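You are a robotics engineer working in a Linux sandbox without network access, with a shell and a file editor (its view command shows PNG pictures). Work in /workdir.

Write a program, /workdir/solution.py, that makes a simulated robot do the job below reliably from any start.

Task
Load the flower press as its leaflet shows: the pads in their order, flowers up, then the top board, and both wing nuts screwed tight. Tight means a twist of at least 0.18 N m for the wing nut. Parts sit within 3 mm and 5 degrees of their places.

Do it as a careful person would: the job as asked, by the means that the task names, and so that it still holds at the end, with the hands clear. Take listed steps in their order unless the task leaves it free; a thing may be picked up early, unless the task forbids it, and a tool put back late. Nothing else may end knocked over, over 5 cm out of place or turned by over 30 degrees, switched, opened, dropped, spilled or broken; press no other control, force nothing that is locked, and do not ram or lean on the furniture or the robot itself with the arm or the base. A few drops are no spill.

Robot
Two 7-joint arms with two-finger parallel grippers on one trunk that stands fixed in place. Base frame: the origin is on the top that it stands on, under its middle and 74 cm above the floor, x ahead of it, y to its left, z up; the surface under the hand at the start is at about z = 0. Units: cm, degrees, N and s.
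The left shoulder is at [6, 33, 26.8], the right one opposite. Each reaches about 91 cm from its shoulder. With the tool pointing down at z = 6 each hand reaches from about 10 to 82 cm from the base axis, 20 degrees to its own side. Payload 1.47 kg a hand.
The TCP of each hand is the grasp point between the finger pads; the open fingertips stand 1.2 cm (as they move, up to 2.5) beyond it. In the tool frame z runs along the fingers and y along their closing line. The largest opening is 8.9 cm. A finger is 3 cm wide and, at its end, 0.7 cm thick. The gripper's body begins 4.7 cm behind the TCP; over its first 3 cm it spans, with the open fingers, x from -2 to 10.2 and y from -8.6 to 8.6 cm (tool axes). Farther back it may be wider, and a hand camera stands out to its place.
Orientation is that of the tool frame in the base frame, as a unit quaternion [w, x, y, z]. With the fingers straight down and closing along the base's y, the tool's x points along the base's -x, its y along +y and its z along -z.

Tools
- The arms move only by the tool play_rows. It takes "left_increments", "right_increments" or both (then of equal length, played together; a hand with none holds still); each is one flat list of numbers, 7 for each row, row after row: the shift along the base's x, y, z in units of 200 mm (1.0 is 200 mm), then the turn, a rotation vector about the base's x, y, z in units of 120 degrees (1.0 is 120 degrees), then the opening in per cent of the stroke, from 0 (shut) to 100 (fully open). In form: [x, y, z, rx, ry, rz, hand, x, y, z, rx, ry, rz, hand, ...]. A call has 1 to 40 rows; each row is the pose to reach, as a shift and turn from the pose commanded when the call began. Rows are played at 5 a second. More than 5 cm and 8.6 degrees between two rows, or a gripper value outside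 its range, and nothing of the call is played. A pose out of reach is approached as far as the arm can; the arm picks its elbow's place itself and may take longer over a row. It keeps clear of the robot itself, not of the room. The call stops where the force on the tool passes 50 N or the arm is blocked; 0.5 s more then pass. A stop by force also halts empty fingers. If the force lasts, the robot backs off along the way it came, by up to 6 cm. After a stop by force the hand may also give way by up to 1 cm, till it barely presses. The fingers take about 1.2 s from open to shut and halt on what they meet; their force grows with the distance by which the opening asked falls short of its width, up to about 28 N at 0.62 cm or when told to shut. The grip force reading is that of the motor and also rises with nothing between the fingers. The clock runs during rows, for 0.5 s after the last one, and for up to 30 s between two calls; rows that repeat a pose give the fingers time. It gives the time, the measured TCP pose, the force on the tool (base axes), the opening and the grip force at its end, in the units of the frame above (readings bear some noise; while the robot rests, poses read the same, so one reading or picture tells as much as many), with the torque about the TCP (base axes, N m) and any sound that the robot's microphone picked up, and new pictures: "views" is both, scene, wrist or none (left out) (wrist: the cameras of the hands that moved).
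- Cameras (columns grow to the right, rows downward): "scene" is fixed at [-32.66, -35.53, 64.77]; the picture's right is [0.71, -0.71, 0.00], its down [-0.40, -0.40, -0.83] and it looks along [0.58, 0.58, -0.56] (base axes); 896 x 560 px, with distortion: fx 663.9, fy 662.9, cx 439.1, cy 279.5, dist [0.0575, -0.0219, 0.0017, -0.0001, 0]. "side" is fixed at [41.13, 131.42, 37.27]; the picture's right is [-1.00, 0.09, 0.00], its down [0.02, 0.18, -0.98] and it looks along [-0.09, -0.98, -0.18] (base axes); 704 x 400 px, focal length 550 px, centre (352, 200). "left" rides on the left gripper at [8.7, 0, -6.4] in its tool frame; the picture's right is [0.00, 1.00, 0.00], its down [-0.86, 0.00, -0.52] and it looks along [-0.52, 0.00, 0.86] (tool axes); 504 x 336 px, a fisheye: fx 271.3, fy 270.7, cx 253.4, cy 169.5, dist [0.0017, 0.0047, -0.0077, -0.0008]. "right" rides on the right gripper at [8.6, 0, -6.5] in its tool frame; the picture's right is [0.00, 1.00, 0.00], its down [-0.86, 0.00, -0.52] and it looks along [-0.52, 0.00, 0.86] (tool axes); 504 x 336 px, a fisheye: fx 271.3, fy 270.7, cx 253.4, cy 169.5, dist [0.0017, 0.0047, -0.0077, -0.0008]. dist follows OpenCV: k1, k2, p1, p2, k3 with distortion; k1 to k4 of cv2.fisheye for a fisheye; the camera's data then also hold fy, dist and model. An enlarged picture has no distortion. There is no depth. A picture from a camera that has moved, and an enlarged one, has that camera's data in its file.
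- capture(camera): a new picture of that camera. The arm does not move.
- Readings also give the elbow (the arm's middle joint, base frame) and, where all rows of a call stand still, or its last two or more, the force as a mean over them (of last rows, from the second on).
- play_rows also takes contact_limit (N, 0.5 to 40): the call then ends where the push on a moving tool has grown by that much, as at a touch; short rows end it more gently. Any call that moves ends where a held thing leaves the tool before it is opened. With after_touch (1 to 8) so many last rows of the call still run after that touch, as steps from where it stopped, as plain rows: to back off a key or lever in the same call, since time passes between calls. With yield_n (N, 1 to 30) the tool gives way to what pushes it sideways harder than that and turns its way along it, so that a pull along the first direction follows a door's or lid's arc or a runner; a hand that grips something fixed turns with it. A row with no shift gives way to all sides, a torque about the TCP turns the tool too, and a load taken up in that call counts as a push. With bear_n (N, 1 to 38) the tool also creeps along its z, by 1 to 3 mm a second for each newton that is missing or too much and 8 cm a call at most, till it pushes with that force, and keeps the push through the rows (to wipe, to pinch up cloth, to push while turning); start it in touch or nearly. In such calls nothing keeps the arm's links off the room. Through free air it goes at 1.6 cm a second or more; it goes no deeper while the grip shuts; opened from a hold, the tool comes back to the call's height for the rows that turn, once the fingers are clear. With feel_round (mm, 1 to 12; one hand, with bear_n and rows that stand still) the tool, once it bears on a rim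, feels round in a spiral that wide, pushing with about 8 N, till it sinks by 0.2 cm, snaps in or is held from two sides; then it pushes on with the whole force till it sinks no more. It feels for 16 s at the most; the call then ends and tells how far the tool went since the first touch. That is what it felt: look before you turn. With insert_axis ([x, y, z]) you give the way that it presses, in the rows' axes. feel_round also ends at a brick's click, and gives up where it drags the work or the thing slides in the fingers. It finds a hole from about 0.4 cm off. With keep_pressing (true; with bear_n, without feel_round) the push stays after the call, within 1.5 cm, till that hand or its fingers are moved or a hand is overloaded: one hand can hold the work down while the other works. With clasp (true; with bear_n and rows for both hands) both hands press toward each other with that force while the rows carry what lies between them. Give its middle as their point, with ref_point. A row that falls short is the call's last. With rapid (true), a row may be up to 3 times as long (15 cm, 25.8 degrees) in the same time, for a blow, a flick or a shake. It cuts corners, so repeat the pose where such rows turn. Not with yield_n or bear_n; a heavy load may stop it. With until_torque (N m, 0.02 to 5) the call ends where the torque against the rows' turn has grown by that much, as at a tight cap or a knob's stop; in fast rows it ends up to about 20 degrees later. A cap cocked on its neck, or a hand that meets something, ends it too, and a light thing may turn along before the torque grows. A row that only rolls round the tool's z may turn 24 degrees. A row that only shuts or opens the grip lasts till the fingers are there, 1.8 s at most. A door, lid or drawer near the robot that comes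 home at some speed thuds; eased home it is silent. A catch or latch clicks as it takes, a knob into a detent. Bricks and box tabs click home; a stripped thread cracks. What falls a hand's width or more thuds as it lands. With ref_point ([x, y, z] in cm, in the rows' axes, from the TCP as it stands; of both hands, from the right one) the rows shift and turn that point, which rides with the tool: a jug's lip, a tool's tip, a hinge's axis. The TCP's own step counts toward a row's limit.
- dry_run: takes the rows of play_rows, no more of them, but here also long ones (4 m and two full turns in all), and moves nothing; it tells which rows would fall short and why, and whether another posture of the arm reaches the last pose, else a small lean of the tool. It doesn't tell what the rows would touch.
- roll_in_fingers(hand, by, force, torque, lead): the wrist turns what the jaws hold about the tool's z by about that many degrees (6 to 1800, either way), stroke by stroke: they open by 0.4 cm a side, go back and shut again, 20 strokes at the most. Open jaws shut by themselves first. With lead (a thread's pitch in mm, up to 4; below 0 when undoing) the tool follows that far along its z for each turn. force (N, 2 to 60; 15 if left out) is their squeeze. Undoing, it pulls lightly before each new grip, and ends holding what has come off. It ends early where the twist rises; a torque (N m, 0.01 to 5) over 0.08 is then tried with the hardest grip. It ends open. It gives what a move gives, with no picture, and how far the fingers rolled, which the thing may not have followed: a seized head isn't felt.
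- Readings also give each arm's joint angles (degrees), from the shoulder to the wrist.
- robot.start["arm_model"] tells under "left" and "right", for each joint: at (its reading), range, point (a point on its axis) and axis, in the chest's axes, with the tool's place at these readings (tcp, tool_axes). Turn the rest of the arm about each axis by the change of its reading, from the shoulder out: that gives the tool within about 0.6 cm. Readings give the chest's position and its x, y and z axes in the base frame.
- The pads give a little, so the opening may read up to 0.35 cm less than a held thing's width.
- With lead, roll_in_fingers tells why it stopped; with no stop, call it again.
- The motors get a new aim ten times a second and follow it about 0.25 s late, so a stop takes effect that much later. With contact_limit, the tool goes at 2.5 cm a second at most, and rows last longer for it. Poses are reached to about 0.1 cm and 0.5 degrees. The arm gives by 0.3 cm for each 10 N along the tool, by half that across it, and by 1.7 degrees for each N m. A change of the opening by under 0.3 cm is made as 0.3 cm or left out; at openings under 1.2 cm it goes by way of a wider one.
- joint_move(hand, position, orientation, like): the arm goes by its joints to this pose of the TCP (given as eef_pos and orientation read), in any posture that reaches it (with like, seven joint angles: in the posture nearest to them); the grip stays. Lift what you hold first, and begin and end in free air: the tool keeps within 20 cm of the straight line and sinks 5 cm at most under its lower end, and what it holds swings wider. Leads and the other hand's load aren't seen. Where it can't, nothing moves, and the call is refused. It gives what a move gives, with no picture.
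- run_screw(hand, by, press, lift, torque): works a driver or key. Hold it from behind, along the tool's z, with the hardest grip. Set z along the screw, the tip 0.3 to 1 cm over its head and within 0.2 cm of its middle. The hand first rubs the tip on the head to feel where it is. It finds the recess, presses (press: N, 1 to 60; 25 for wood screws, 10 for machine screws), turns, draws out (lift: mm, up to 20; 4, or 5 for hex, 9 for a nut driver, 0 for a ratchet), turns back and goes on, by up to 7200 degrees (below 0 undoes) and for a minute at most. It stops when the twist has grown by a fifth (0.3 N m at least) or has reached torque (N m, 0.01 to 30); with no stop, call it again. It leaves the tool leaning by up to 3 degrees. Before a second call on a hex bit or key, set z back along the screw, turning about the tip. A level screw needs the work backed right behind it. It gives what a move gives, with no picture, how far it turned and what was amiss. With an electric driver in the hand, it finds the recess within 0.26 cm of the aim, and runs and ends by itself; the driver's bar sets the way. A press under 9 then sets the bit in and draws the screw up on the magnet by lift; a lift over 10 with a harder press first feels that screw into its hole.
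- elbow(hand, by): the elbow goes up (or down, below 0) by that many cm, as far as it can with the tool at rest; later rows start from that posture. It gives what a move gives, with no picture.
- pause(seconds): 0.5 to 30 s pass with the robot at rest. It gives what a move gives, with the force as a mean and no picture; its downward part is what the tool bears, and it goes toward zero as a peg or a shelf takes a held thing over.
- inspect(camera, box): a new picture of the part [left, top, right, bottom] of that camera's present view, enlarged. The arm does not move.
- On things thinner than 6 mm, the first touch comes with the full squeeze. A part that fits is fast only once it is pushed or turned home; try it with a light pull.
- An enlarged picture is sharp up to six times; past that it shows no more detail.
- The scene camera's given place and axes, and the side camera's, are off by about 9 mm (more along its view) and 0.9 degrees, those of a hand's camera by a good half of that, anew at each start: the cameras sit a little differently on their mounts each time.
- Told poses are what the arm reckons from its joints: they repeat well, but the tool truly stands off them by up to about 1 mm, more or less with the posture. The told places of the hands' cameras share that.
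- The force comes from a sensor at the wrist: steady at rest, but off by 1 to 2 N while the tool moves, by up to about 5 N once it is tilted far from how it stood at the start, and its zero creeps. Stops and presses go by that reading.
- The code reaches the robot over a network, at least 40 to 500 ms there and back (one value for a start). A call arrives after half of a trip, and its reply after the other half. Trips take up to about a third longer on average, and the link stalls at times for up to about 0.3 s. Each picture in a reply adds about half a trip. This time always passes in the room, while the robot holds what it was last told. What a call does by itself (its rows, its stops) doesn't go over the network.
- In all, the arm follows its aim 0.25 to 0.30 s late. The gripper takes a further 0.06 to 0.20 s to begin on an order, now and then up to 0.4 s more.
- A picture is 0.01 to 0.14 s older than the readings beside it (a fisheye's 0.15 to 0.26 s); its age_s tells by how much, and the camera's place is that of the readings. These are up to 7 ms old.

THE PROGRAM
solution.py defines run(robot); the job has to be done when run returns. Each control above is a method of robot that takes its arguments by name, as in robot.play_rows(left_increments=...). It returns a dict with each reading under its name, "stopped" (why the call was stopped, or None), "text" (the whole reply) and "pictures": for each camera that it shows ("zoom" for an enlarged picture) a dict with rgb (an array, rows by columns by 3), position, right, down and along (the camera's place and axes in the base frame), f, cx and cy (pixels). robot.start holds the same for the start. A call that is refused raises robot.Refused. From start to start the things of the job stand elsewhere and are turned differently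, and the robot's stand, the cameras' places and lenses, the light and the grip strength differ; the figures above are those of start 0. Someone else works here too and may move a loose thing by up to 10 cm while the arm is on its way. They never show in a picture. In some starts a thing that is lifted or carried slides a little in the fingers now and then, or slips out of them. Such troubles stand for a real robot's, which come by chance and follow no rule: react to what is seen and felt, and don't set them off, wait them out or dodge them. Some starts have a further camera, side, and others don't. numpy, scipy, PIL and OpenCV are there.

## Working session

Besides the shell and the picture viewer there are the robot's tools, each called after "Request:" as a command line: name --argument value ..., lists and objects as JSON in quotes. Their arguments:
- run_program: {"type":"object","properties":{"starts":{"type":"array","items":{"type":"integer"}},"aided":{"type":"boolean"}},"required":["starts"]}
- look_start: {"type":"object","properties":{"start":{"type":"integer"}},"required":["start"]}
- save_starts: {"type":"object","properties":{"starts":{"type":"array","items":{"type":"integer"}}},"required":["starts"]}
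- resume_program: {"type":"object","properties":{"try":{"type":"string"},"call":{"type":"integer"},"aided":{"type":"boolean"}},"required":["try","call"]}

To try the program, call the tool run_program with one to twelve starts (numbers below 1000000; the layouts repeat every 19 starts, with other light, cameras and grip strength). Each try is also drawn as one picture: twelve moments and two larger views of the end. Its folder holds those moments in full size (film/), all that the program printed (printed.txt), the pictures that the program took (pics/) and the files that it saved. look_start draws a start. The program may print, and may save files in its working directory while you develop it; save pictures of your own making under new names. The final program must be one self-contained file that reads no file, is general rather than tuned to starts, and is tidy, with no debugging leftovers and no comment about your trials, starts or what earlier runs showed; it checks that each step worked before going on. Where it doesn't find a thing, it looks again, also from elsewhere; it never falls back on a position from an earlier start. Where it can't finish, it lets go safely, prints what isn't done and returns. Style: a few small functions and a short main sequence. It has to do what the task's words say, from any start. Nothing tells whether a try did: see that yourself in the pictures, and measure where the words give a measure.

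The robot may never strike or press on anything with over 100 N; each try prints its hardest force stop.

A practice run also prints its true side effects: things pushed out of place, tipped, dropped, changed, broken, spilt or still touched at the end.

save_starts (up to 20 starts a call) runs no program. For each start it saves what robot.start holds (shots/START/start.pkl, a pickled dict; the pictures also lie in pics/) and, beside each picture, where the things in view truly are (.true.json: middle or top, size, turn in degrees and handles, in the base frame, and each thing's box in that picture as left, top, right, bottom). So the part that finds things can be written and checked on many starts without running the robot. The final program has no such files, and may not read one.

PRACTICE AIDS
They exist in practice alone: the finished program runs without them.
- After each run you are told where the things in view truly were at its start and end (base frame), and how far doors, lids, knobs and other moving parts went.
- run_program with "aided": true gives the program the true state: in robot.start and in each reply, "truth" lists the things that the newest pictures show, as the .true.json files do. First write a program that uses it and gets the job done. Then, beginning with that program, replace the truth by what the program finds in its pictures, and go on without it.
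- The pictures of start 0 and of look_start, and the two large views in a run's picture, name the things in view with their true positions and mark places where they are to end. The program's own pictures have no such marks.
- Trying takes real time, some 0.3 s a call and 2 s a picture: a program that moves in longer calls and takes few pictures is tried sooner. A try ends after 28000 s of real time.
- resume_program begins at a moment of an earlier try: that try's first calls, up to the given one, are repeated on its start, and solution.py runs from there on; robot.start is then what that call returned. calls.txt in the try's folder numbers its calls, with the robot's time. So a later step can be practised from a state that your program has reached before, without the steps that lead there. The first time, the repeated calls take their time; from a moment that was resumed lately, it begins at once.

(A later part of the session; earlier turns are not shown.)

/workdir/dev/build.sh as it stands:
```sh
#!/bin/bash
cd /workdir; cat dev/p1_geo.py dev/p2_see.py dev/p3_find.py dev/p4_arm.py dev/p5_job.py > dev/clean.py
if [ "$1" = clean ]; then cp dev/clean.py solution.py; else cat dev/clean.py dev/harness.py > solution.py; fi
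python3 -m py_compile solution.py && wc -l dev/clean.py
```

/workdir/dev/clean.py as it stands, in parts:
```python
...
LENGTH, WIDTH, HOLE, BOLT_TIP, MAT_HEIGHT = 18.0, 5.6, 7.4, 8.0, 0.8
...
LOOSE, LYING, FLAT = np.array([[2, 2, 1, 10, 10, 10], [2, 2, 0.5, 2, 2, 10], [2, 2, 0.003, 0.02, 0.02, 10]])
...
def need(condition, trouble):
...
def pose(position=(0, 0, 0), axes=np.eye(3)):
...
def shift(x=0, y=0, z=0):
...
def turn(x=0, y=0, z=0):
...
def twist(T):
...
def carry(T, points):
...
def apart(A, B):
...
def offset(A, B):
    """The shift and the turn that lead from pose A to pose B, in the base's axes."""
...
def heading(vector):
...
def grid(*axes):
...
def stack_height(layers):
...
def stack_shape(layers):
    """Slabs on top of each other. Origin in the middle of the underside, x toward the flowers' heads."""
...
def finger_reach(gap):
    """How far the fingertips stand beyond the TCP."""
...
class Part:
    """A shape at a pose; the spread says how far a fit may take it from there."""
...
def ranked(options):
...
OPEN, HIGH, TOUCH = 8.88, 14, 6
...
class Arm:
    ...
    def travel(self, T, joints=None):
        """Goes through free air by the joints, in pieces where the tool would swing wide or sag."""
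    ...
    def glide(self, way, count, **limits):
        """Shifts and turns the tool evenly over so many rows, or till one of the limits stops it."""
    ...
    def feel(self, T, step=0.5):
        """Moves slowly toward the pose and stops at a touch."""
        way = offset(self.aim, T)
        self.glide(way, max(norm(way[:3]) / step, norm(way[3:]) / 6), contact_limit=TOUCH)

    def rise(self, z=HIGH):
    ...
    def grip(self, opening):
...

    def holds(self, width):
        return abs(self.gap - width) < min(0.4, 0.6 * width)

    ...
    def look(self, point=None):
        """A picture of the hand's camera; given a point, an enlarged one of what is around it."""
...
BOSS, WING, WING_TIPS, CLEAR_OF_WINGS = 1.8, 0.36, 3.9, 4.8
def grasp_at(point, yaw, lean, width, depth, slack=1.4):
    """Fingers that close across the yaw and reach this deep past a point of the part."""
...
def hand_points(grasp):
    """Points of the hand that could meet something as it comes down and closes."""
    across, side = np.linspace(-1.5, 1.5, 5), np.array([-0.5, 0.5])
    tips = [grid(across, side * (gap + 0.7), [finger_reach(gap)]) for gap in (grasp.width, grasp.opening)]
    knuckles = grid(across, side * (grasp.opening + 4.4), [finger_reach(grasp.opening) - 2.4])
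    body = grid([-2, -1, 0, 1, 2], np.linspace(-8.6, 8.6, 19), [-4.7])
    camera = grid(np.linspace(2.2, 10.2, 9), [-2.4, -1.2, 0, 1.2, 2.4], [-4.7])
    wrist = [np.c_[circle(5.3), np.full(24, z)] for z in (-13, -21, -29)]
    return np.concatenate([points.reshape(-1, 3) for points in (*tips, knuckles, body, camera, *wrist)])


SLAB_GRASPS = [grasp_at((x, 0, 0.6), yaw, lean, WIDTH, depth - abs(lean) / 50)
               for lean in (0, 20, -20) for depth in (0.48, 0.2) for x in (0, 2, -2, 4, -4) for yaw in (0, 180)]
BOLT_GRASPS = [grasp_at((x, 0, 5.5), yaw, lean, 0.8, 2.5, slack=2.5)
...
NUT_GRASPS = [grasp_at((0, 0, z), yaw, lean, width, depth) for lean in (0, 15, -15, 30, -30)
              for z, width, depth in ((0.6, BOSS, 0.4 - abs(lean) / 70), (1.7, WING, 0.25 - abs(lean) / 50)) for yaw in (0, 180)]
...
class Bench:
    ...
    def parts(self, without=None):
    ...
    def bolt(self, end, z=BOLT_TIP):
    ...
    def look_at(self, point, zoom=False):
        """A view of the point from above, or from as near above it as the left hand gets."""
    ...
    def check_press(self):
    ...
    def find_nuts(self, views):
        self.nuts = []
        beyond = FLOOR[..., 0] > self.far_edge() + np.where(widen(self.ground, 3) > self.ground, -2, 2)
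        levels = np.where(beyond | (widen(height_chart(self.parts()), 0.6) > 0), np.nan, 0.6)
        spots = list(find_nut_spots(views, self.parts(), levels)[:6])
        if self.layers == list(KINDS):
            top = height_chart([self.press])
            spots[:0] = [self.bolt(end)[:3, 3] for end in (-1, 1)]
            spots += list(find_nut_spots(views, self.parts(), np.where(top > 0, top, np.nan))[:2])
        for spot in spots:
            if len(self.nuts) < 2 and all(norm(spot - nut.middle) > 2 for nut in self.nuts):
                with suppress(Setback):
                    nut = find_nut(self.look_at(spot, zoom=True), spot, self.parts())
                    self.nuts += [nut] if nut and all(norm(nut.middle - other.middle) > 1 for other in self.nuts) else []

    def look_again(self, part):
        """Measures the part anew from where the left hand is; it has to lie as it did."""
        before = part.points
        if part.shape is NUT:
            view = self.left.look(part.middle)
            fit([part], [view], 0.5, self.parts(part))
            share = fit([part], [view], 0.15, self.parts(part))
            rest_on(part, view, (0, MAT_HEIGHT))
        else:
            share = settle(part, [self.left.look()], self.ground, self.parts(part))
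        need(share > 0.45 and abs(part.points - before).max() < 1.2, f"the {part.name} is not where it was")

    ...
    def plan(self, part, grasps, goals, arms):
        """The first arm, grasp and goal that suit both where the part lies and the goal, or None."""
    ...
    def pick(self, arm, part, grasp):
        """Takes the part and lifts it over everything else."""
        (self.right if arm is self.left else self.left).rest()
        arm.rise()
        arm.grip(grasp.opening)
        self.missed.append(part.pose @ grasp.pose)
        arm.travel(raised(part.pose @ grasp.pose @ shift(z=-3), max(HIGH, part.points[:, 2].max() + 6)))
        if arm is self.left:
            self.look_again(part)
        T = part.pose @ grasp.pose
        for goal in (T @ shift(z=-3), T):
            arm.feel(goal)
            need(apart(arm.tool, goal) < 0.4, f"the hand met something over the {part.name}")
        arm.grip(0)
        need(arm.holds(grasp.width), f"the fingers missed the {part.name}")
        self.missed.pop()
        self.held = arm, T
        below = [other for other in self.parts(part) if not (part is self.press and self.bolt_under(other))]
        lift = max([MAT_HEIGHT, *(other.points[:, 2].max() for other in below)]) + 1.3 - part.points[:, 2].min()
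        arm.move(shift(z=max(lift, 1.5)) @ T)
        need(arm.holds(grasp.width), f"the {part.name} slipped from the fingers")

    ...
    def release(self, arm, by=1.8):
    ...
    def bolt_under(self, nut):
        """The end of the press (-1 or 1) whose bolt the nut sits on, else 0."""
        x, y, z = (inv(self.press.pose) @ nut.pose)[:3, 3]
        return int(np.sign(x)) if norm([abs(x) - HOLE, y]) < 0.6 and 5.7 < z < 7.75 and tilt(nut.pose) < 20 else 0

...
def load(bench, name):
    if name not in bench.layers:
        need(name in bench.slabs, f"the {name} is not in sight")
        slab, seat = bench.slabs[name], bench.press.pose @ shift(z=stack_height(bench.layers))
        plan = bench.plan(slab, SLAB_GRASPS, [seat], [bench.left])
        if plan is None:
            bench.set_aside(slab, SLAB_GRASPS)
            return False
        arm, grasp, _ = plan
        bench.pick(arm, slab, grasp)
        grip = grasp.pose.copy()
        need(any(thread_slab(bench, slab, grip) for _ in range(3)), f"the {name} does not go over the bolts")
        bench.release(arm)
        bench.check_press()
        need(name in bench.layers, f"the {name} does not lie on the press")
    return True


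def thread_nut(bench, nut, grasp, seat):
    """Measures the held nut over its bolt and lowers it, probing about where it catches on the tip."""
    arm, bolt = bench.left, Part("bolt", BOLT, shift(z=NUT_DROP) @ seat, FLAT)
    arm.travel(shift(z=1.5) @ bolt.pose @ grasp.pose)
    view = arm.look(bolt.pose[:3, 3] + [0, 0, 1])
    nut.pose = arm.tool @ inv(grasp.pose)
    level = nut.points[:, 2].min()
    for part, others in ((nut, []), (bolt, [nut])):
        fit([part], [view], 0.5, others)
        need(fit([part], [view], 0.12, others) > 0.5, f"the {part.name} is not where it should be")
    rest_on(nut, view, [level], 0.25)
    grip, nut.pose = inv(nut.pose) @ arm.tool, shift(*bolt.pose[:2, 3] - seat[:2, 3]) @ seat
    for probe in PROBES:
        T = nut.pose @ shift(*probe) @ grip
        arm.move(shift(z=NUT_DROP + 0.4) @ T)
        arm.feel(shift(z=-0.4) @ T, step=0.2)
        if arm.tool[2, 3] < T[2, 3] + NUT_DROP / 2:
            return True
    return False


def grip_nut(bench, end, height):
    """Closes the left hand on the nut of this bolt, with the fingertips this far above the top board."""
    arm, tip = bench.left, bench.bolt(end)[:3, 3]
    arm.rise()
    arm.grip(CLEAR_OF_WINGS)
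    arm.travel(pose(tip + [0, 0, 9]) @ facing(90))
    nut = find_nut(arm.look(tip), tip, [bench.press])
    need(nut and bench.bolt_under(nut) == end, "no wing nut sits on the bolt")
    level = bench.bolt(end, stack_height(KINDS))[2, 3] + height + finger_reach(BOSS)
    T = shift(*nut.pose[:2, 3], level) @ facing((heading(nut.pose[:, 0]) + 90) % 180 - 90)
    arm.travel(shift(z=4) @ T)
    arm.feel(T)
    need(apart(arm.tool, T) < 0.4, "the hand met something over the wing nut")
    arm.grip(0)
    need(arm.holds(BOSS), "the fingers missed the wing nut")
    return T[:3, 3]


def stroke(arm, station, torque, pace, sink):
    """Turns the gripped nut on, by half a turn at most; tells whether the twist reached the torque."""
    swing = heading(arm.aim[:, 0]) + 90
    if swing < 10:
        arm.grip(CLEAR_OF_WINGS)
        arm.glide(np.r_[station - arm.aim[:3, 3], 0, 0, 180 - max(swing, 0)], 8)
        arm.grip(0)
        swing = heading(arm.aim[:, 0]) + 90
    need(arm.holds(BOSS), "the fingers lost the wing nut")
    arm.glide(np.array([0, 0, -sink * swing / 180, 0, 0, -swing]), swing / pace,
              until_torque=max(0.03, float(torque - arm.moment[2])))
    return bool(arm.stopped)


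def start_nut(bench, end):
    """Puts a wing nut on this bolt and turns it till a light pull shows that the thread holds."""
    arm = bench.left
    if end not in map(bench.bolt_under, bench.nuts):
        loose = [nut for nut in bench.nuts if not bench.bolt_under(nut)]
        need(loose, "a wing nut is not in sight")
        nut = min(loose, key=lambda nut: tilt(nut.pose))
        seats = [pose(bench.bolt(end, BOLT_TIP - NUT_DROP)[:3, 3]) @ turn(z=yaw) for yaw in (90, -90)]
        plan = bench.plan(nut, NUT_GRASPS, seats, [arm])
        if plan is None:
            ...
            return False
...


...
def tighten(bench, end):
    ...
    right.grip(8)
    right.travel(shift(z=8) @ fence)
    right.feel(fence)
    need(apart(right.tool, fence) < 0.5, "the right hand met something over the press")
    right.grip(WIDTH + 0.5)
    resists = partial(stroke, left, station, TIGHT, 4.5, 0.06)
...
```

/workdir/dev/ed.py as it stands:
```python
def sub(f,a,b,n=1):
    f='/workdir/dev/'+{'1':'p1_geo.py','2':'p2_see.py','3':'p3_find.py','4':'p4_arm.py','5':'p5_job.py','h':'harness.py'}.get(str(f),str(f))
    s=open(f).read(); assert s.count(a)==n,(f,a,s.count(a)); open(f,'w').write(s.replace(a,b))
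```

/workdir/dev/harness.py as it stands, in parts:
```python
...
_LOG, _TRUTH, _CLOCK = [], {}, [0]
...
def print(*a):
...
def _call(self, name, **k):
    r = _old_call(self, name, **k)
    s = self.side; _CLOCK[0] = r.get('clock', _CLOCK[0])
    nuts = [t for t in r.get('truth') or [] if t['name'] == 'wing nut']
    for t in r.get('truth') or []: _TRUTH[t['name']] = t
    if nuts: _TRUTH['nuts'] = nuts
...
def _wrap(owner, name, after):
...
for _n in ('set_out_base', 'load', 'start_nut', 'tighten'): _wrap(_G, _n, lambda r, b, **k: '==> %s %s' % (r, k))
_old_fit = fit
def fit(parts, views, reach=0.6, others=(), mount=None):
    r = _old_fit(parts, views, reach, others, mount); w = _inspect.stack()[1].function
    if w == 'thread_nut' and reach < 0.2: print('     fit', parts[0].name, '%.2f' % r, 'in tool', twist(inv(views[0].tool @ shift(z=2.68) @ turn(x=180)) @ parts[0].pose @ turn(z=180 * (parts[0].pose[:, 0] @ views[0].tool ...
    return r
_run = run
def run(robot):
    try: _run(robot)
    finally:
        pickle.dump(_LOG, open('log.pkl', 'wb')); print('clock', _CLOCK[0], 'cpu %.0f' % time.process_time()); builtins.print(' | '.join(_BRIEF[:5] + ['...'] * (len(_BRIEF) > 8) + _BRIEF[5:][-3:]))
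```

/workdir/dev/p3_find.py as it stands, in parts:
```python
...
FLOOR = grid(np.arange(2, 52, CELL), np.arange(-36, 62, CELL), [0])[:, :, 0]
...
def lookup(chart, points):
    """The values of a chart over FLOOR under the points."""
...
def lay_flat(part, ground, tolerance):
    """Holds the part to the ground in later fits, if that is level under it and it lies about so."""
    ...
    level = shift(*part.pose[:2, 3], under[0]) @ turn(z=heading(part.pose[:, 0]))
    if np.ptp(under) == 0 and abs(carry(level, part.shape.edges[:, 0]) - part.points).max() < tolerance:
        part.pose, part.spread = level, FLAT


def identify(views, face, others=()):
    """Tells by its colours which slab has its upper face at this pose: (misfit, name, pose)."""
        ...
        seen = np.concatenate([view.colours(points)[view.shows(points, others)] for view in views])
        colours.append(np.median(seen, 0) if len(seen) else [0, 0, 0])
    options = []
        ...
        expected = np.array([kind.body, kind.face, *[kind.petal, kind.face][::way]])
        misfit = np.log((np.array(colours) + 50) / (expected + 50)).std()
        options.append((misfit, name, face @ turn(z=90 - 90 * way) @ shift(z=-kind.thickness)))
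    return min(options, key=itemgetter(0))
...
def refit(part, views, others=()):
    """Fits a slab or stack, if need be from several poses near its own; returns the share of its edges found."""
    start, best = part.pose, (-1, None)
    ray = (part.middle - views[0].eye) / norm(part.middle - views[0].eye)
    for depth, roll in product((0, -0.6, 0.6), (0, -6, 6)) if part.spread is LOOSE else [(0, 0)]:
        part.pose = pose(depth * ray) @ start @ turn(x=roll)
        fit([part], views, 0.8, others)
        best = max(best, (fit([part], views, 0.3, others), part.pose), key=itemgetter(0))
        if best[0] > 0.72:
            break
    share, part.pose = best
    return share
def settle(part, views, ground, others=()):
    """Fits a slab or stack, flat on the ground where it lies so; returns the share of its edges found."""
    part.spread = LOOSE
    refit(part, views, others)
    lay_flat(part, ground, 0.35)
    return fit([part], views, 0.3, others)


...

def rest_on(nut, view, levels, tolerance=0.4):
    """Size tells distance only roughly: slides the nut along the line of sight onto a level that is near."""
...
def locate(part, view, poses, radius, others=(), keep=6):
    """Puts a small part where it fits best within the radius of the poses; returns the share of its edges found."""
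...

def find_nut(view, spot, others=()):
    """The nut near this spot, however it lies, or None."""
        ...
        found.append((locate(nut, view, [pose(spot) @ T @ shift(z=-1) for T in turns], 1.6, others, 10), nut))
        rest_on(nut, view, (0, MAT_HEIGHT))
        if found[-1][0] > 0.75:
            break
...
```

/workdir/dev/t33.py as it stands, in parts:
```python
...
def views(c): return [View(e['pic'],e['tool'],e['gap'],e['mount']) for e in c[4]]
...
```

```bash
cd /workdir/dev && cat t31.py && cat t33.py && cat t42.py && cat t20.py && ls ../runs && tail -n 45 ../runs/011_start24/trace.txt | cut -c1-220
```

```text
from lg import *
def ground_of(L):
    vs=[e['view'] for e in L[:5]]
    for v in vs: v.mount=L[-1]['mount']
    return find_ground(vs)
def true_press(e):
    th={t['name']:t for t in e['truth']}
    b=th.get(BASE)
    if not b: return None,None
    layers=[BASE]
    for n in ORDER:
        if n in th and norm(np.array(th[n]['centre'][:2])-b['centre'][:2])<.6: layers.append(n)
    yaw=b['yaw']
    if len(layers)>1 and abs(wrap(th[layers[1]]['yaw']-yaw))>90: yaw+=180
    return layers,pose(b['centre'])@turn(z=yaw)@shift(z=-4)
if __name__=='__main__':
  ims=[]
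  for s in (19,26,34,24,21,23):
    L=load_log('011_start%d'%s); g=ground_of(L)
    for i,e in enumerate(L):
        if 'check_press' in e['tag']:
            layers,T=true_press(e); v=e['view']
            if T is None: print(s,i,'no base'); continue
            p=Part('press',stack_shape(layers),T); sh=settle(p,[v],g); mis,name,top=identify([v],p.pose@shift(z=stack_height(layers)))
            print(s,i,len(layers),'%.2f'%sh,name,'%.2f'%mis,twist(inv(T)@p.pose),'rel yaw %d'%wrap(heading(v.tool[:,0])-heading(T[:,0])),'z %.1f'%v.tool[2,3])
            if sh<.55 and len(ims)<6 and s in(19,21,23): ims.append(draw(v,[p],2)[50:600,200:850])
  save(ims,'/workdir/v/a.png',3)
from t31 import *
import os
if not os.path.exists('/workdir/dev/presscases.pkl'):
    C=[]
    for s in (19,26,34,24,21,23):
        L=load_log('011_start%d'%s); g=ground_of(L); last=None
        for i,e in enumerate(L):
            if 'check_press' in e['tag']:
                layers,T=true_press(e)
                if (s,len(layers),i>100) not in [(c[0],len(c[2]),c[1]>100) for c in C] or i%3==0: C.append((s,i,layers,T,[e],g))
            if e['tag']=='look<survey' and L[i-1]['tag']!='look<survey' and i:
                es=[x for x in L[i:i+5] if x['tag']=='look<survey']; r=[true_press(x) for x in es]; r=[x for x in r if x[0]]
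                layers,T=max(r,key=lambda x:len(x[0]))
                if (s,len(layers),True) not in [(c[0],len(c[2]),len(c[4])>1) for c in C]: C.append((s,i,layers,T,es,g))
    for c in C:
        for e in c[4]: e.pop('view',None)
    pickle.dump(C,open('/workdir/dev/presscases.pkl','wb'))
C=pickle.load(open('/workdir/dev/presscases.pkl','rb'))
def views(c): return [View(e['pic'],e['tool'],e['gap'],e['mount']) for e in c[4]]
if __name__=='__main__':
    rng=np.random.default_rng(0)
    for c in C:
        s,i,layers,T,es,g=c; V=views(c); out=[]
        for spread,d in ((FLAT,0),(FLAT,.5),(LOOSE,0)):
            a=rng.uniform(0,7); p=Part('press',stack_shape(layers),T@shift(d*np.cos(a),d*np.sin(a))@turn(z=4*d),spread); sh=refit(p,V); w=twist(inv(T)@p.pose)
            out.append('%.2f xy %.2f z %.2f t %.1f y %.1f'%(sh,norm(w[:2]),w[2],norm(w[3:5]),w[5]))
        print(s,i,len(layers),len(V),' | '.join(out))
from t35 import *
import time
H=pickle.load(open('heldnuts.pkl','rb'))
for s,i,e in H:
    v=V(e)
    if e['gap']<1: continue
    parts,nuts=true_parts([e]); n=min(nuts,key=lambda n:norm(v.tool[:3,3]-n['centre'])); t=time.time()
    T=v.tool@inv(NUT_GRASPS[0].pose); nut=Part('n',NUT,T); sh=locate(nut,v,[T@turn(z=a) for a in (0,-4,4)],0.8)
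    P=parts[0].pose; tips=[carry(P,[x,0,8]) for x in (-HOLE,HOLE)]; tip=min(tips,key=lambda p:norm(p-v.tool[:3,3])); bolt=Part('b',BOLT,pose(tip+[.3,.2,0]),FLAT); sb=locate(bolt,v,[bolt.pose],1.0,[nut])
    print(s,i,'%.2f'%sh,twist(inv(T)@nut.pose),'err',carry(nut.pose,[0,0,1.1])-n['centre'],'bolt %.2f'%sb,bolt.pose[:3,3]-tip,'%.1fs'%(time.time()-t))
bad=0;n_=0
for s,i,e in Z:
    if 'find_nuts' in e['tag'] or 'grip_nut' in e['tag']:
        v=V(e); parts,nuts=true_parts([e]); spot=carry(v.tool,[-2,0,12]) if 'find_nuts' in e['tag'] else carry(v.tool,[0,0,9])
        nut=find_nut(v,spot,parts); near=[n for n in nuts if norm(spot-n['centre'])<2]; n_+=1
        ok=(not near) if nut is None else any(norm(carry(nut.pose,[0,0,1.1])-n['centre'])<.7 and abs(tilt(nut.pose)-n['tilt'])<10 for n in nuts)
        if not ok: print('BAD',s,i,nut and tilt(nut.pose),near)
print(n_)
import pickle,json,glob,time,sys
exec(open('/workdir/dev/clean.py').read()); np.set_printoptions(precision=1,suppress=True,linewidth=200)
class R:
    class Refused(Exception): pass
def bench_for(k):
    r=R(); r.start=pickle.load(open(f'/workdir/shots/{k}/start.pkl','rb')); b=Bench(r); th={}; nuts=[]
    for f in glob.glob(f'/workdir/shots/{k}/pics/*.true.json'):
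        for t in json.load(open(f))['things']:
            if t['name']=='wing nut':
                if all(t['centre']!=n['centre'] for n in nuts): nuts.append(t)
            else: th[t['name']]=t
    m=th['craft board']; l=carry(inv(pose(m['centre'])@turn(z=m['yaw'])),FLOOR); b.ground=((abs(l[...,0])<22.5)&(abs(l[...,1])<14.75))*.8
    def P(t,h):
        o=[pose(t['centre'])@turn(z=t['yaw'])@turn(*np.array(a)*t['tilt'])@shift(z=-h) for a in((1,0,0),(-1,0,0),(0,1,0),(0,-1,0))]
        g=grid([-9,-4,0,4,9],[-2.8,2.8],[0]).reshape(-1,3) if h!=1.1 else np.c_[circle(.9),np.zeros(24)]
        return min(o,key=lambda T:abs((carry(T,g)[:,2]-lookup(b.ground,carry(T,g))).min()))
    b.press=Part('press',SLABS[BASE],P(th[BASE],4)); b.slabs={n:Part(n,SLABS[n],P(th[n],KINDS[n].thickness/2)) for n in ORDER if n in th}
    b.nuts=[Part('wing nut',NUT,P(t,1.1)) for t in nuts]
    return b
def show(p,plan): return '%s:'%p.name[:4]+('NONE' if plan is None else '%s%s'%(plan[0].side[0],twist(plan[1].pose@turn(x=180)@turn(z=180*(plan[1].pose[0,0]<0)))[[0,2,4]] ))
if __name__=='__main__':
  b=bench_for(0)
  for a in(b.left,b.right): T=a.forward(a.resting)[0]; print(T[:3,3],T[:3,2],a.forward(a.joints)[0][:3,3]-a.tool[:3,3])
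  for k in range(19):
    b=bench_for(k); t=time.time(); plan=b.plan(b.press,BOLT_GRASPS,b.places(b.press)[:80],(b.left,b.right)); out=[show(b.press,plan)]
    if plan: b.press.pose=plan[2]@turn(z=180*(plan[2][0,0]<0)); out.append('to %s y%d'%(plan[2][:3,3],heading(plan[2][:,0])))
    for n in ORDER:
        if n in b.slabs: s=b.slabs.pop(n); p=b.plan(s,SLAB_GRASPS,[b.press.pose@shift(z=stack_height(b.layers))],[b.left]); out.append(show(s,p).replace('l[0.  2.3 0. ]','ok'))
        b.layers=b.layers+[n]; b.press.shape=stack_shape(b.layers)
    for n in b.nuts: out.append(show(n,b.plan(n,NUT_GRASPS,[pose(b.bolt(1,7.25)[:3,3])@turn(z=y) for y in(90,-90)],[b.left]))+str(n.middle))
    print(k,'%.1fs'%(time.time()-t),*out)
002_start0
003_start0
004_start0
005_start0
006_start0
007_start11
007_start14
007_start15
007_start7
008_start0
008_start12
008_start13
008_start16
008_start18
008_start4
008_start6
008_start9
009_start0
009_start1
009_start13
009_start15
009_start2
009_start5
010_start19
010_start24
010_start26
010_start34
011_start19
011_start21
011_start23
011_start24
011_start26
011_start34
   . 1433.4 l travel<survey [25.72 22.45 25.95] yaw 199 lean 20 F [-0.4  0.7  0.2] Mz 0.06 gap 7.53 J [  17  -37   -1  143   11   90 -146]  
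   . 1434.6 pic 116 look<survey
1434.6 appraise_press [0.4s] 6 0.85 press [30.01  4.05  4.8 ] y0 t0 F err [ 0.11  0.05 -0.  ] y0.2 t0
   . 1445.6 l travel<look_at<find_nuts<survey [20.69  3.33 20.81] yaw 199 lean 0 F [-0.5  0.4  0.2] Mz 0.01 gap 7.53 J [ 63 -26   1 145   0  61 -97]  
   . 1446.8 pic 117 look<look_at<find_nuts<survey
1446.8 find_nut [0.2s] [22.61  4.02  8.8 ] -> wing n [22.42  4.11  8.64] y124 t1 err [-0.08  0.11  0.34] y-0.4 t0
   . 1448.8 l travel<look_at<find_nuts<survey [35.58  3.39 20.77] yaw 200 lean 0 F [-0.3  0.4  0.3] Mz 0.02 gap 7.53 J [  45   -8    0  129    0   59 -115]  
   . 1450.1 pic 118 look<look_at<find_nuts<survey
1450.1 find_nut [0.2s] [37.41  4.08  8.8 ] -> wing n [37.22  4.13  8.73] y128 t0 err [-0.08  0.13  0.43] y0.2 t0
1450.1 survey [9.5s] mount [-0.78  0.04  0.18  0.22  0.3   0.65] layers 6
      press [30.01  4.05  4.8 ] y0 t0 F err [ 0.11  0.05 -0.  ] y0.2 t0
      wing n [22.42  4.11  8.64] y124 t1 err [-0.08  0.11  0.34] y-0.4 t0
      wing n [37.22  4.13  8.73] y128 t0 err [-0.08  0.13  0.43] y0.2 t0
   . 1452.0 l grip<grip_nut<tighten [35.5   3.37 20.78] yaw 199 lean 0 F [-0.3  0.6  0.5] Mz 0.02 gap 4.83 J [  45   -8    0  130    0   59 -115]  
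   . 1458.2 l travel<grip_nut<tighten [22.59  3.99 17.78] yaw 90 lean 0 F [-0.4  0.4  0.5] Mz 0.02 gap 4.83 J [ 56 -23   4 148   2  55 149]  
   . 1459.4 pic 119 look<grip_nut<tighten
1459.4 find_nut [0.2s] [22.61  4.02  8.8 ] -> wing n [22.67  4.06  8.41] y124 t1 err [0.17 0.06 0.11] y-0.1 t0
   . 1463.7 l travel<grip_nut<tighten [22.68  4.04 14.03] yaw -56 lean 0 F [-0.4  0.3  0.6] Mz 0.03 gap 4.83 J [ 60 -19   1 152   0  47   4]  
   . 1466.0 l feel<grip_nut<tighten [22.62  4.03 10.02] yaw -56 lean 0 F [-0.5  0.5  0.4] Mz 0.01 gap 4.83 J [ 59 -13   1 155   0  39   4]  
   . 1467.8 l grip<grip_nut<tighten [22.6   4.02 10.03] yaw -56 lean 0 F [-1.6 -0.1  0.6] Mz 0.02 gap 1.80 J [ 59 -13   1 155   0  39   4]  
   . 1468.8 r grip<tighten [ 51.52 -32.99  49.8 ] yaw 0 lean 10 F [ 0.4 -1.   0.2] Mz 0.03 gap 7.92 J [ 3 -5 -2 80  0 95  0]  
   . 1471.2 r travel<travel<tighten [ 44.54 -14.59  32.6 ] yaw 2 lean 5 F [ 0.3 -0.9  0. ] Mz 0.00 gap 7.92 J [ 21 -10   1 112   6  79  19]  
   . 1472.7 r travel<travel<tighten [37.41  4.07 15.21] yaw 0 lean 15 F [-0.3 -0.7  0.2] Mz -0.02 gap 7.92 J [ 44  16   2 109  11  67  40]  
   . 1477.4 r feel<tighten [37.41  4.12  7.21] yaw 0 lean 15 F [ 0.1 -0.9  0.5] Mz -0.02 gap 7.92 J [ 43  23   2 113  12  55  38]  
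   . 1479.2 r grip<tighten [37.42  4.11  7.2 ] yaw 0 lean 15 F [ 0.2 -0.8  0.4] Mz -0.02 gap 6.12 J [ 43  23   2 113  12  55  38]  
   . 1482.0 l stroke<tighten [22.58  4.14  9.93] yaw -83 lean 0 F [-0.1  1.3  0.5] Mz 0.07 gap 1.80 J [ 62 -13  -2 155   0  39 -22] row 7 (left hand): the torque grew by the amount asked; the comm 
   . 1483.5 l grip<stroke<tighten [22.58  4.14  9.92] yaw -83 lean 0 F [-0.4  0.4  0.6] Mz 0.02 gap 4.77 J [ 62 -13  -2 155   0  39 -22]  
   . 1485.9 l stroke<tighten [22.67  4.05 10.  ] yaw 91 lean 0 F [-0.2  0.   0.1] Mz 0.01 gap 4.77 J [ 39 -15  22 155   8  39 144]  
   . 1487.7 l grip<stroke<tighten [22.63  4.1   9.94] yaw 91 lean 0 F [-1.8  2.4  0.7] Mz 0.33 gap 1.95 J [ 39 -14  22 155   9  39 144]  
   . 1488.7 l stroke<tighten [22.67  4.18  9.91] yaw 91 lean 1 F [-0.3  3.3  1. ] Mz 0.28 gap 1.92 J [ 39 -14  21 155   9  39 144] row 2 (left hand): the torque grew by the amount asked; the comm 
   . 1490.3 l grip<release<tighten [22.65  4.08  9.92] yaw 91 lean 0 F [-0.3  0.6  0.7] Mz 0.02 gap 4.89 J [ 39 -14  22 155   9  39 144]  
   . 1491.5 l move<rise<release<tighten [22.6   4.13 14.04] yaw 91 lean 0 F [-0.1  0.5  0.6] Mz 0.02 gap 4.89 J [ 40 -21  20 152  10  48 143]  
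   . 1492.8 r grip<release<tighten [37.4   3.98  7.08] yaw 0 lean 15 F [ 0.2 -1.1  0.3] Mz -0.04 gap 7.92 J [ 43  23   2 113  12  55  38]  
   . 1494.2 r move<rise<release<tighten [37.39  3.95 13.88] yaw 0 lean 15 F [ 0.  -0.8 -0.1] Mz -0.03 gap 7.92 J [ 43  16   2 110  11  64  39]  
   . 1496.5 r travel<travel<rest<tighten [ 44.46 -14.41  31.86] yaw 2 lean 6 F [ 0.3 -0.9  0.2] Mz -0.01 gap 7.92 J [ 22 -10   1 113   6  78  20]  
   . 1498.2 r travel<travel<rest<tighten [ 51.54 -33.01  49.85] yaw -0 lean 10 F [ 0.3 -0.8 -0.3] Mz 0.01 gap 7.92 J [ 1 -5 -1 80  0 95  0]  
   . 1499.5 l travel<look_at<check_press<tighten [29.97  6.08 17.74] yaw 91 lean 0 F [-0.5  0.6  0.5] Mz 0.01 gap 4.89 J [ 46 -18   2 144   1  54 139]  
   . 1500.8 pic 120 look<look_at<check_press<tighten
1500.8 appraise_press [0.3s] 6 0.84 press [30.14  4.21  4.8 ] y-2 t0 F err [0.14 0.01 0.  ] y0.6 t0
1500.8 tighten [0.8s] ==> True {'end': -1}
   . 1502.9 l grip<release<let_go [29.93  6.03 17.83] yaw 91 lean 0 F [-0.4  0.7  0.4] Mz 0.01 gap 7.89 J [ 46 -18   2 144   1  54 139]  
   . 1503.9 l move<rise<release<let_go [29.91  6.07 18.02] yaw 91 lean 0 F [-0.4  0.9  1. ] Mz 0.01 gap 7.89 J [ 46 -18   2 144   1  54 139]  
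   . 1506.0 r grip<release<let_go [ 51.55 -32.94  49.79] yaw 0 lean 10 F [ 0.4 -0.5 -0.1] Mz 0.00 gap 8.88 J [ 2 -5 -1 80  0 95  0]  
The press is loaded and tight.
clock 1506.0 cpu 112
```

```bash
cd /workdir/dev && cat > e1.py <<'EOF'
from ed import sub
# 1. flat fits
sub(3,'''    if np.ptp(under) == 0 and abs(carry(level, part.shape.edges[:, 0]) - part.points).max() < tolerance:
        part.pose, part.spread = level, FLAT
''','''    flat = np.ptp(under) == 0 and abs(carry(level, part.shape.edges[:, 0]) - part.points).max() < tolerance
    if flat:
        part.pose, part.spread = level, FLAT
    return flat
''')
sub(3,'''    start, best = part.pose, (-1, None)
    ray = (part.middle - views[0].eye) / norm(part.middle - views[0].eye)
    for depth, roll in product((0, -0.6, 0.6), (0, -6, 6)) if part.spread is LOOSE else [(0, 0)]:
        part.pose = pose(depth * ray) @ start @ turn(x=roll)
        fit([part], views, 0.8, others)
        best = max(best, (fit([part], views, 0.3, others), part.pose), key=itemgetter(0))
        if best[0] > 0.72:
            break
''','''    start, best, flat = part.pose, (-1, None), part.spread is FLAT
    ray = (part.middle - views[0].eye) / norm(part.middle - views[0].eye)
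    for step, angle in product((0, -0.6, 0.6), (0, -6, 6)):
        part.pose = start @ shift(y=step) @ turn(z=angle / 2) if flat else pose(step * ray) @ start @ turn(x=angle)
        fit([part], views, 0.8, others)
        best = max(best, (fit([part], views, 0.3, others), part.pose), key=itemgetter(0))
        if best[0] > (0.85 if flat else 0.72):
            break
''')
sub(3,'''    """Fits a slab or stack, flat on the ground where it lies so; returns the share of its edges found."""
    part.spread = LOOSE
    refit(part, views, others)
    lay_flat(part, ground, 0.35)
    return fit([part], views, 0.3, others)
''','''    """Fits a slab or stack, flat on the ground unless it clearly lies otherwise; returns the share of edges found."""
    start, part.spread = part.pose, LOOSE
    options = [(refit(part, views, others) - 0.15, part.pose, LOOSE)]
    for part.pose in (start, part.pose):
        if ranked(options)[0][0] < 0.85 and lay_flat(part, ground, 0.7):
            options.append((refit(part, views, others), part.pose, FLAT))
    _, part.pose, part.spread = ranked(options)[0]
    return fit([part], views, 0.3, others)
''')
# 2. identify
sub(3,"colours.append(np.median(seen, 0) if len(seen) else [0, 0, 0])","colours.append(np.median(seen, 0) if len(seen) else [np.nan] * 3)")
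sub(3,"        misfit = np.log((np.array(colours) + 50) / (expected + 50)).std()\n","        ratios = np.ma.masked_invalid(np.log((np.array(colours) + 50) / (expected + 50)))\n        misfit = ratios.std() + ratios.mask.mean() / 3 if ratios.count() else 1\n")
sub(5,'''        bench.release(arm)
        bench.check_press()
        need(name in bench.layers''','''        bench.release(arm)
        del bench.slabs[name]
        bench.check_press()
        need(name in bench.layers''')
# 3. hand
sub(4,"    tips = [grid(across, side * (gap + 0.7), [finger_reach(gap)]) for gap in (grasp.width, grasp.opening)]",
      "    tips = [grid(across, side * (gap + thickness), [finger_reach(gap)])\n            for gap, thickness in product((grasp.width, grasp.opening), (0.3, 1.4))]")
sub(4,'''        """Moves slowly toward the pose and stops at a touch."""
        way = offset(self.aim, T)
        self.glide(way, max(norm(way[:3]) / step, norm(way[3:]) / 6), contact_limit=TOUCH)
''','''        """Moves slowly toward the pose and stops at a touch; tells whether it got there freely."""
        way, force = offset(self.aim, T), self.force
        self.glide(way, max(norm(way[:3]) / step, norm(way[3:]) / 6), contact_limit=TOUCH)
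        return apart(self.tool, T) < 0.4 and norm(self.force - force) < TOUCH / 2
''')
sub(4,'''    def holds(self, width):''','''    def close_on(self, width):
        self.grip(width - 1 if width > 3 else 0)
        return self.holds(width)

    def holds(self, width):''')
sub(4,'''SLAB_GRASPS = [grasp_at((x, 0, 0.6), yaw, lean, WIDTH, depth - abs(lean) / 50)
               for lean in (0, 20, -20) for depth in (0.48, 0.2) for x in (0, 2, -2, 4, -4) for yaw in (0, 180)]''',
'''SLAB_GRASPS = [grasp_at((x, 0, 0.6), yaw, lean, WIDTH, depth - abs(lean) / 50, slack)
               for slack, places in ((1.4, (0, 2, -2, 4, -4)), (0.6, (0, 2, -2, 4, -4)), (1.4, (6.5, -6.5)))
               for lean, depth, x, yaw in product((0, 20, -20), (0.48, 0.2), places, (0, 180))]''')
sub(5,'''        for goal in (T @ shift(z=-3), T):
            arm.feel(goal)
            need(apart(arm.tool, goal) < 0.4, f"the hand met something over the {part.name}")
        arm.grip(0)
        need(arm.holds(grasp.width), f"the fingers missed the {part.name}")
''','''        need(arm.feel(T @ shift(z=-3)) and arm.feel(T), f"the hand met something over the {part.name}")
        need(arm.close_on(grasp.width), f"the fingers missed the {part.name}")
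''')
sub(5,'''    arm.feel(T)
    need(apart(arm.tool, T) < 0.4, "the hand met something over the wing nut")
    arm.grip(0)
    need(arm.holds(BOSS), "the fingers missed the wing nut")
''','''    need(arm.feel(T), "the hand met something over the wing nut")
    need(arm.close_on(BOSS), "the fingers missed the wing nut")
''')
sub(5,'''    right.feel(fence)
    need(apart(right.tool, fence) < 0.5, "the right hand met something over the press")
''','''    need(right.feel(fence), "the right hand met something over the press")
''')
# 4/5. nuts
sub(3,'''def rest_on(nut, view, levels, tolerance=0.4):''','''def rest_on(nut, view, levels, tolerance=0.7):''')
sub(3,'''def find_nut(view, spot, others=()):''','''def find_nut(view, spot, ground, others):''')
sub(3,'''        rest_on(nut, view, (0, MAT_HEIGHT))
        if found[-1][0] > 0.75:''','''        rest_on(nut, view, lookup(ground, nut.points))
        if found[-1][0] > 0.66:''')
sub(5,"find_nut(self.look_at(spot, zoom=True), spot, self.parts())","find_nut(self.look_at(spot, zoom=True), spot, self.ground, self.parts())")
sub(5,"find_nut(arm.look(tip), tip, [bench.press])","find_nut(arm.look(tip), tip, bench.ground, [bench.press])")
sub(5,'''            fit([part], [view], 0.5, self.parts(part))
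            share = fit([part], [view], 0.15, self.parts(part))
            rest_on(part, view, (0, MAT_HEIGHT))
''','''            share = locate(part, view, turned_about(part.pose), 0.8, self.parts(part))
            rest_on(part, view, lookup(self.ground, part.points))
''')
sub(3,'''def find_nut(view''','''def turned_about(T):
    return [T @ turn(z=angle) for angle in (0, -4, 4)]


def find_nut(view''')
sub(5,"< 0.6 and 5.7 < z < 7.75 and","< 0.8 and 5.5 < z < 8.4 and")
sub(5,'''    arm.travel(shift(z=1.5) @ bolt.pose @ grasp.pose)''','''    arm.travel(shift(z=2) @ bolt.pose @ grasp.pose)''')
sub(5,'''    for part, others in ((nut, []), (bolt, [nut])):
        fit([part], [view], 0.5, others)
        need(fit([part], [view], 0.12, others) > 0.5, f"the {part.name} is not where it should be")
    rest_on(nut, view, [level], 0.25)
''','''    need(locate(nut, view, turned_about(nut.pose), 0.8) > 0.5, "the wing nut is not in the fingers as it was")
    need(locate(bolt, view, [bolt.pose], 1, [nut]) > 0.5, "the bolt is not where it was")
    rest_on(nut, view, [level], 0.25)
''')
sub(5,"plan = bench.plan(nut, NUT_GRASPS, seats, [arm])","plan = bench.plan(nut, NUT_GRASPS[:2], seats, [arm])")
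# 6. stroke
sub(5,"0, 0, 180 - max(swing, 0)], 8)","0, 0, 180], 8)")
# harness
sub('h',"    s = self.side; _CLOCK[0] = r.get('clock', _CLOCK[0])\n","    s = self.side; _CLOCK[0] = r.get('clock', _CLOCK[0])\n    if _CLOCK[0] > 1700: raise SystemExit('clock cap')\n")
sub('h',"    try: _run(robot)\n","    try: _run(robot)\n    except SystemExit: print('Not done: clock cap')\n")
sub('h','''_old_fit = fit
def fit(parts, views, reach=0.6, others=(), mount=None):
    r = _old_fit(parts, views, reach, others, mount); w = _inspect.stack()[1].function
    if w == 'thread_nut' and reach < 0.2: print('     fit', parts[0].name, '%.2f' % r, 'in tool', twist(inv(views[0].tool @ shift(z=2.68) @ turn(x=180)) @ parts[0].pose @ turn(z=180 * (parts[0].pose[:, 0] @ views[0].tool[:, 0] < 0))))
    return r
''','''_wrap(_G, 'locate', lambda r, p, v, *a: _inspect.stack()[2].function == 'thread_nut' and '%s %.2f in tool %s' % (p.name, r, twist(inv(v.tool @ shift(z=2.68) @ turn(x=180)) @ p.pose @ turn(z=180 * (p.pose[:, 0] @ v.tool[:, 0] < 0)))))
''')
EOF
python3 e1.py && ./build.sh && cat > t44.py <<'EOF'
from t33 import *
import time
rng=np.random.default_rng(0); bad=0
for c in C:
    s,i,layers,T,es,g=c; V=views(c); out=[]
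    for d in (0,.5):
        t=time.time(); a=rng.uniform(0,7); p=Part('press',stack_shape(layers),T@shift(d*np.cos(a),d*np.sin(a))@turn(z=4*d),LOOSE); sh=settle(p,V,g); w=twist(inv(T)@p.pose)
        mis,name,top=identify(V,p.pose@shift(z=stack_height(layers)))
        ok=sh>.55 and norm(w[:2])<.35 and abs(w[5])<1.5 and p.spread is FLAT and name==layers[-1]
        if not ok: print(s,i,len(layers),len(V),'%.2f xy %.2f z %.2f t %.1f y %.1f %s %s %.1fs'%(sh,norm(w[:2]),w[2],norm(w[3:5]),w[5],p.spread is FLAT,name,time.time()-t))
print(len(C))
EOF
timeout 550 python3 t44.py
```

```text
1131 dev/clean.py
26 164 6 1 0.87 xy 0.29 z -0.15 t 0.7 y 0.0 False top board 0.5s
26 164 6 1 0.87 xy 0.29 z -0.15 t 0.7 y 0.0 False top board 0.5s
24 102 6 1 0.83 xy 0.23 z -0.11 t 1.5 y 0.3 False top board 0.6s
24 102 6 1 0.82 xy 0.23 z -0.11 t 1.6 y 0.3 False top board 0.5s
21 27 5 5 0.65 xy 0.12 z 0.00 t 0.0 y -1.6 True plain pad 1.1s
21 27 5 5 0.65 xy 0.12 z 0.00 t 0.0 y -1.6 True plain pad 1.1s
70
```

```bash
cd /workdir/dev && cat > t45.py <<'EOF'
from t33 import *
for c in C:
    s,i,layers,T,es,g=c; V=views(c)
    if (s,i) in ((26,164),(24,102)):
        p=Part('press',stack_shape(layers),T); u=lookup(g,p.points); print(s,i,T[:3,3],heading(T[:,0]),np.unique(u,return_counts=True), FLOOR[g>0].min(0),FLOOR[g>0].max(0))
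        p.spread=FLAT; print(refit(p,V))
EOF
python3 t45.py; sed -i 's/NUT_GRASPS,\[pose/NUT_GRASPS[:2],[pose/' t20.py; timeout 500 python3 t20.py | cut -c1-260
```

```text
26 164 [ 34.7 -23.8   0. ] -31.0 (array([0.]), array([320])) [14.6 -4.4  0. ] [43.2 39.8  0. ]
0.7064604
24 102 [30.2  4.2  0.8] -2.0 (array([0.8]), array([320])) [14.2 -4.4  0. ] [43.4 40.   0. ]
0.60201484
[35.1 67.7 45. ] [-0.  0. -1.] [-0.1  0.  -0. ]
[ 51.5 -33.   49.8] [ 0.2  0.  -1. ] [ 0.  -0.   0.1]
0 2.9s pres:l[  7.4   5.5 -11.8] to [ 28. -24.   0.] y-59 butt:ok corn:ok dog :ok plai:ok top :ok wing:l[0.  2.7 0. ][ 14.6 -11.6   0.8] wing:l[0.  2.7 0. ][22.1 -3.1  1.6]
1 2.8s pres:l[-7.4  5.5 23.5] to [ 32. -16.   0.] y0 butt:ok corn:ok dog :l[-0.   2.3  0. ] plai:ok top :ok wing:l[0.  2.7 0. ][24.7  9.6  1.6] wing:l[0.  2.7 0. ][41.2 -3.4  0.8]
2 2.9s pres:l[  7.4   5.5 -11.8] to [ 32. -24.   0.] y180 butt:ok corn:ok dog :ok plai:ok top :ok wing:l[0.  2.7 0. ][ 20.5 -12.5   0.8] wing:l[0.  2.7 0. ][22.3 -0.6  1.6]
3 2.6s pres:l[-7.4  5.5 -0. ] to [ 32. -24.   0.] y180 butt:ok corn:ok dog :ok plai:ok top :ok wing:l[0.  2.7 0. ][ 15.8 -12.    0.8] wing:l[0.  2.7 0. ][22.  -3.6  1.6]
4 2.8s pres:l[  7.4   5.5 -11.8] to [ 30. -12.   0.] y180 butt:ok corn:ok dog :ok plai:ok top :ok wing:l[0.  2.7 0. ][25.   6.5  1.6] wing:l[0.  2.7 0. ][25.3  0.1  0.8]
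5 2.3s pres:l[-7.4  5.5 -0. ] to [ 34. -20.   0.] y0 butt:ok corn:ok dog :NONE plai:ok top :ok wing:l[0.  2.7 0. ][24.9 -9.2  0.8] wing:l[-0.   2.7  0. ][35.2 -9.6  0.8]
6 2.5s pres:l[  7.4   5.5 -11.8] to [ 32. -16.   0.] y0 butt:ok corn:ok dog :ok plai:ok top :ok wing:l[0.  2.7 0. ][20.   2.6  1.6] wing:NONE[21.3 -3.6  0.8]
7 2.4s pres:l[  7.4   5.5 -11.8] to [ 34. -24.   0.] y-30 butt:ok corn:ok dog :ok plai:ok top :ok wing:NONE[11.4 -5.8  1. ] wing:l[0.  2.7 0. ][ 17.  -11.5   0.8]
8 2.4s pres:l[-7.4  5.5 23.5] to [ 30. -12.   0.] y0 butt:ok corn:ok dog :ok plai:ok top :ok wing:NONE[19.9 18.2  1.6] wing:l[0.  2.7 0. ][20.1  2.4  0.8]
9 2.4s pres:l[  7.4   5.5 -11.8] to [ 34. -24.   0.] y-30 butt:ok corn:ok dog :ok plai:ok top :ok wing:l[0.  2.7 0. ][21.3  7.7  1.6] wing:l[0.  2.7 0. ][21.2 -5.3  0.8]
10 2.4s pres:l[  7.4   5.5 -11.8] to [ 34. -18.   0.] y180 butt:ok corn:ok dog :ok plai:ok top :l[-0.   2.3  0. ] wing:l[0.  2.7 0. ][24.2  9.8  1.6] wing:l[0.  2.7 0. ][23.  -1.9  0.8]
11 2.3s pres:l[-7.4  5.5 11.8] to [ 34. -24.   0.] y-149 butt:ok corn:ok dog :ok plai:ok top :ok wing:l[0.  2.7 0. ][42.4 -0.8  1.6] wing:NONE[12.7 -0.7  0.9]
12 2.4s pres:l[  7.4   5.5 -11.8] to [ 34. -18.   0.] y0 butt:ok corn:ok dog :ok plai:ok top :ok wing:l[0.  2.7 0. ][18.5 10.   1.6] wing:l[0.  2.7 0. ][17.6 -9.   0.8]
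13 2.3s pres:l[ 7.4  5.5 -0. ] to [ 26. -18.   0.] y-59 butt:ok corn:ok dog :ok plai:ok top :ok wing:l[0.  2.7 0. ][27.1 11.4  1.6] wing:l[0.  2.7 0. ][ 34.7 -10.4   0.8]
14 2.4s pres:l[-7.4  5.5 23.5] to [ 34. -12.   0.] y-149 butt:ok corn:ok dog :ok plai:ok top :l[2.  2.3 0. ] wing:NONE[13.   6.4  0.8] wing:NONE[13.5 12.2  1.2]
15 2.3s pres:r[-7.4  5.5 11.8] to [ 30. -14.   0.] y180 butt:ok corn:ok dog :ok plai:ok top :ok wing:l[0.  2.7 0. ][25.8  5.9  0.8] wing:NONE[21.1 19.5  1.6]
16 2.3s pres:l[ -7.4   5.5 -11.8] to [ 26. -18.   0.] y119 butt:ok corn:ok dog :ok plai:ok top :ok wing:l[0.  2.7 0. ][22.2 11.2  1.6] wing:l[0.  2.7 0. ][ 37.3 -11.7   0.8]
17 2.2s pres:l[-7.4  5.5 23.5] to [ 30. -12.   0.] y180 butt:ok corn:ok dog :ok plai:ok top :ok wing:l[0.  2.7 0. ][22.7  1.5  0.8] wing:NONE[23.3  9.5  1.2]
18 2.5s pres:l[  7.4   5.5 -11.8] to [ 34. -24.   0.] y180 butt:ok corn:ok dog :ok plai:ok top :ok wing:l[0.  2.7 0. ][20.1 -8.3  0.8] wing:l[0.  2.7 0. ][19.  10.   1.6]
```

```bash
cd /workdir/dev && cat > e2.py <<'EOF'
from ed import sub
sub(3,'''    options = [(refit(part, views, others) - 0.15, part.pose, LOOSE)]
    for part.pose in (start, part.pose):
        if ranked(options)[0][0] < 0.85 and lay_flat(part, ground, 0.7):
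''','''    share = refit(part, views, others)
    options = [] if lay_flat(part, ground, 0.5) else [(share - 0.15, part.pose, LOOSE)]
    for part.pose in (start, part.pose):
        if lay_flat(part, ground, 0.7):
''')
EOF
python3 e2.py && ./build.sh && cat t21.py && timeout 500 python3 t21.py | cut -c1-240; timeout 300 python3 t44.py
```

```text
1132 dev/clean.py
exec(open('/workdir/dev/t20.py').read().split("if __name__")[0])
b=bench_for(0); print(b.right.posture(shift(27,-33,56)@facing(0)), b.left.forward(np.array([60,0,-110,80,0,100,0.]))[0][:3,3])
for k in(5,7,8,11,14,15,17):
    b=bench_for(k); b.press.pose=b.plan(b.press,BOLT_GRASPS,b.places(b.press)[:80],(b.left,b.right))[2]
    def rel(part,grasps,goals):
        t=time.time(); p=b.plan(part,grasps,goals,(b.left,b.right))
        print(k,'%.1fs'%(time.time()-t),show(part,p),part.middle,'tilt %.0f'%tilt(part.pose),p and 'w%.1f hand tilt %.0f -> %s resid %.0f hand %.0f'%(p[1].width,180-tilt(part.pose@p[1].pose),p[2][:3,3],tilt(p[2]),180-tilt(p[2]@p[1].pose)))
    b.relocate=rel
    if k==5: del b.slabs[ORDER[0]],b.slabs[ORDER[1]]; b.set_aside(b.slabs[ORDER[2]],SLAB_GRASPS); continue
    b.slabs={}; b.layers=list(KINDS); b.press.shape=stack_shape(b.layers)
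    for n in b.nuts:
        if b.plan(n,NUT_GRASPS,[pose(b.bolt(1,7.25)[:3,3])@turn(z=y) for y in(90,-90)],[b.left]) is None: b.set_aside(n,NUT_GRASPS+TURNING_GRASPS)
    if k==7:
        n=b.nuts[0]
        for yaw in range(0,360,60):
            n.pose=shift(30,0,0)@turn(z=yaw)@turn(x=124 if yaw<180 else 90); n.pose=shift(z=.8*0-n.points[:,2].min()+lookup(b.ground,n.middle))@n.pose; n.pose=shift(y=8)@n.pose; n.pose=shift(z=.8-n.points[:,2].min())@n.pose; b.set_aside(n,NUT_GRASPS+TURNING_GRASPS)
None [35.1 67.7 45. ]
5 0.4s dog :r[0.  2.3 0. ] [14.4 18.4  1.4] tilt 0 w5.6 hand tilt 0 -> [32.  10.   0.8] resid 0 hand 0
7 0.3s wing:l[  0.    0.5 -90.7] [11.4 -5.8  1. ] tilt 124 w3.9 hand tilt 4 -> [30.   4.   1.7] resid 90 hand 30
7 0.4s wing:l[  0.    0.2 -97.5] [30.   7.3  1.7] tilt 124 w3.9 hand tilt 6 -> [30.   4.   1.7] resid 90 hand 40
7 0.4s wing:l[  0.    0.2 -97.5] [30.6  7.7  1.7] tilt 124 w3.9 hand tilt 6 -> [30.   4.   1.7] resid 90 hand 40
7 0.4s wing:l[  0.    0.2 -97.5] [30.6  8.3  1.7] tilt 124 w3.9 hand tilt 6 -> [30.   4.   1.7] resid 90 hand 40
7 0.5s wing:l[  0.    2.3 -54.3] [30.   8.8  1.7] tilt 90 w3.9 hand tilt 20 -> [30.  4.  1.] resid 12 hand 58
7 0.4s wing:l[  0.    2.3 -54.3] [29.3  8.4  1.7] tilt 90 w3.9 hand tilt 20 -> [30.  4.  1.] resid 12 hand 58
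7 0.5s wing:l[  0.    2.3 -54.3] [29.3  7.6  1.7] tilt 90 w3.9 hand tilt 20 -> [30.  4.  1.] resid 12 hand 58
14 0.3s wing:l[ 0.   2.8 39. ] [13.5 12.2  1.2] tilt 38 w3.9 hand tilt 12 -> [28.   2.   0.2] resid 12 hand 38
21 27 5 5 0.65 xy 0.12 z 0.00 t 0.0 y -1.6 True plain pad 1.0s
21 27 5 5 0.65 xy 0.12 z 0.00 t 0.0 y -1.6 True plain pad 1.0s
70
```

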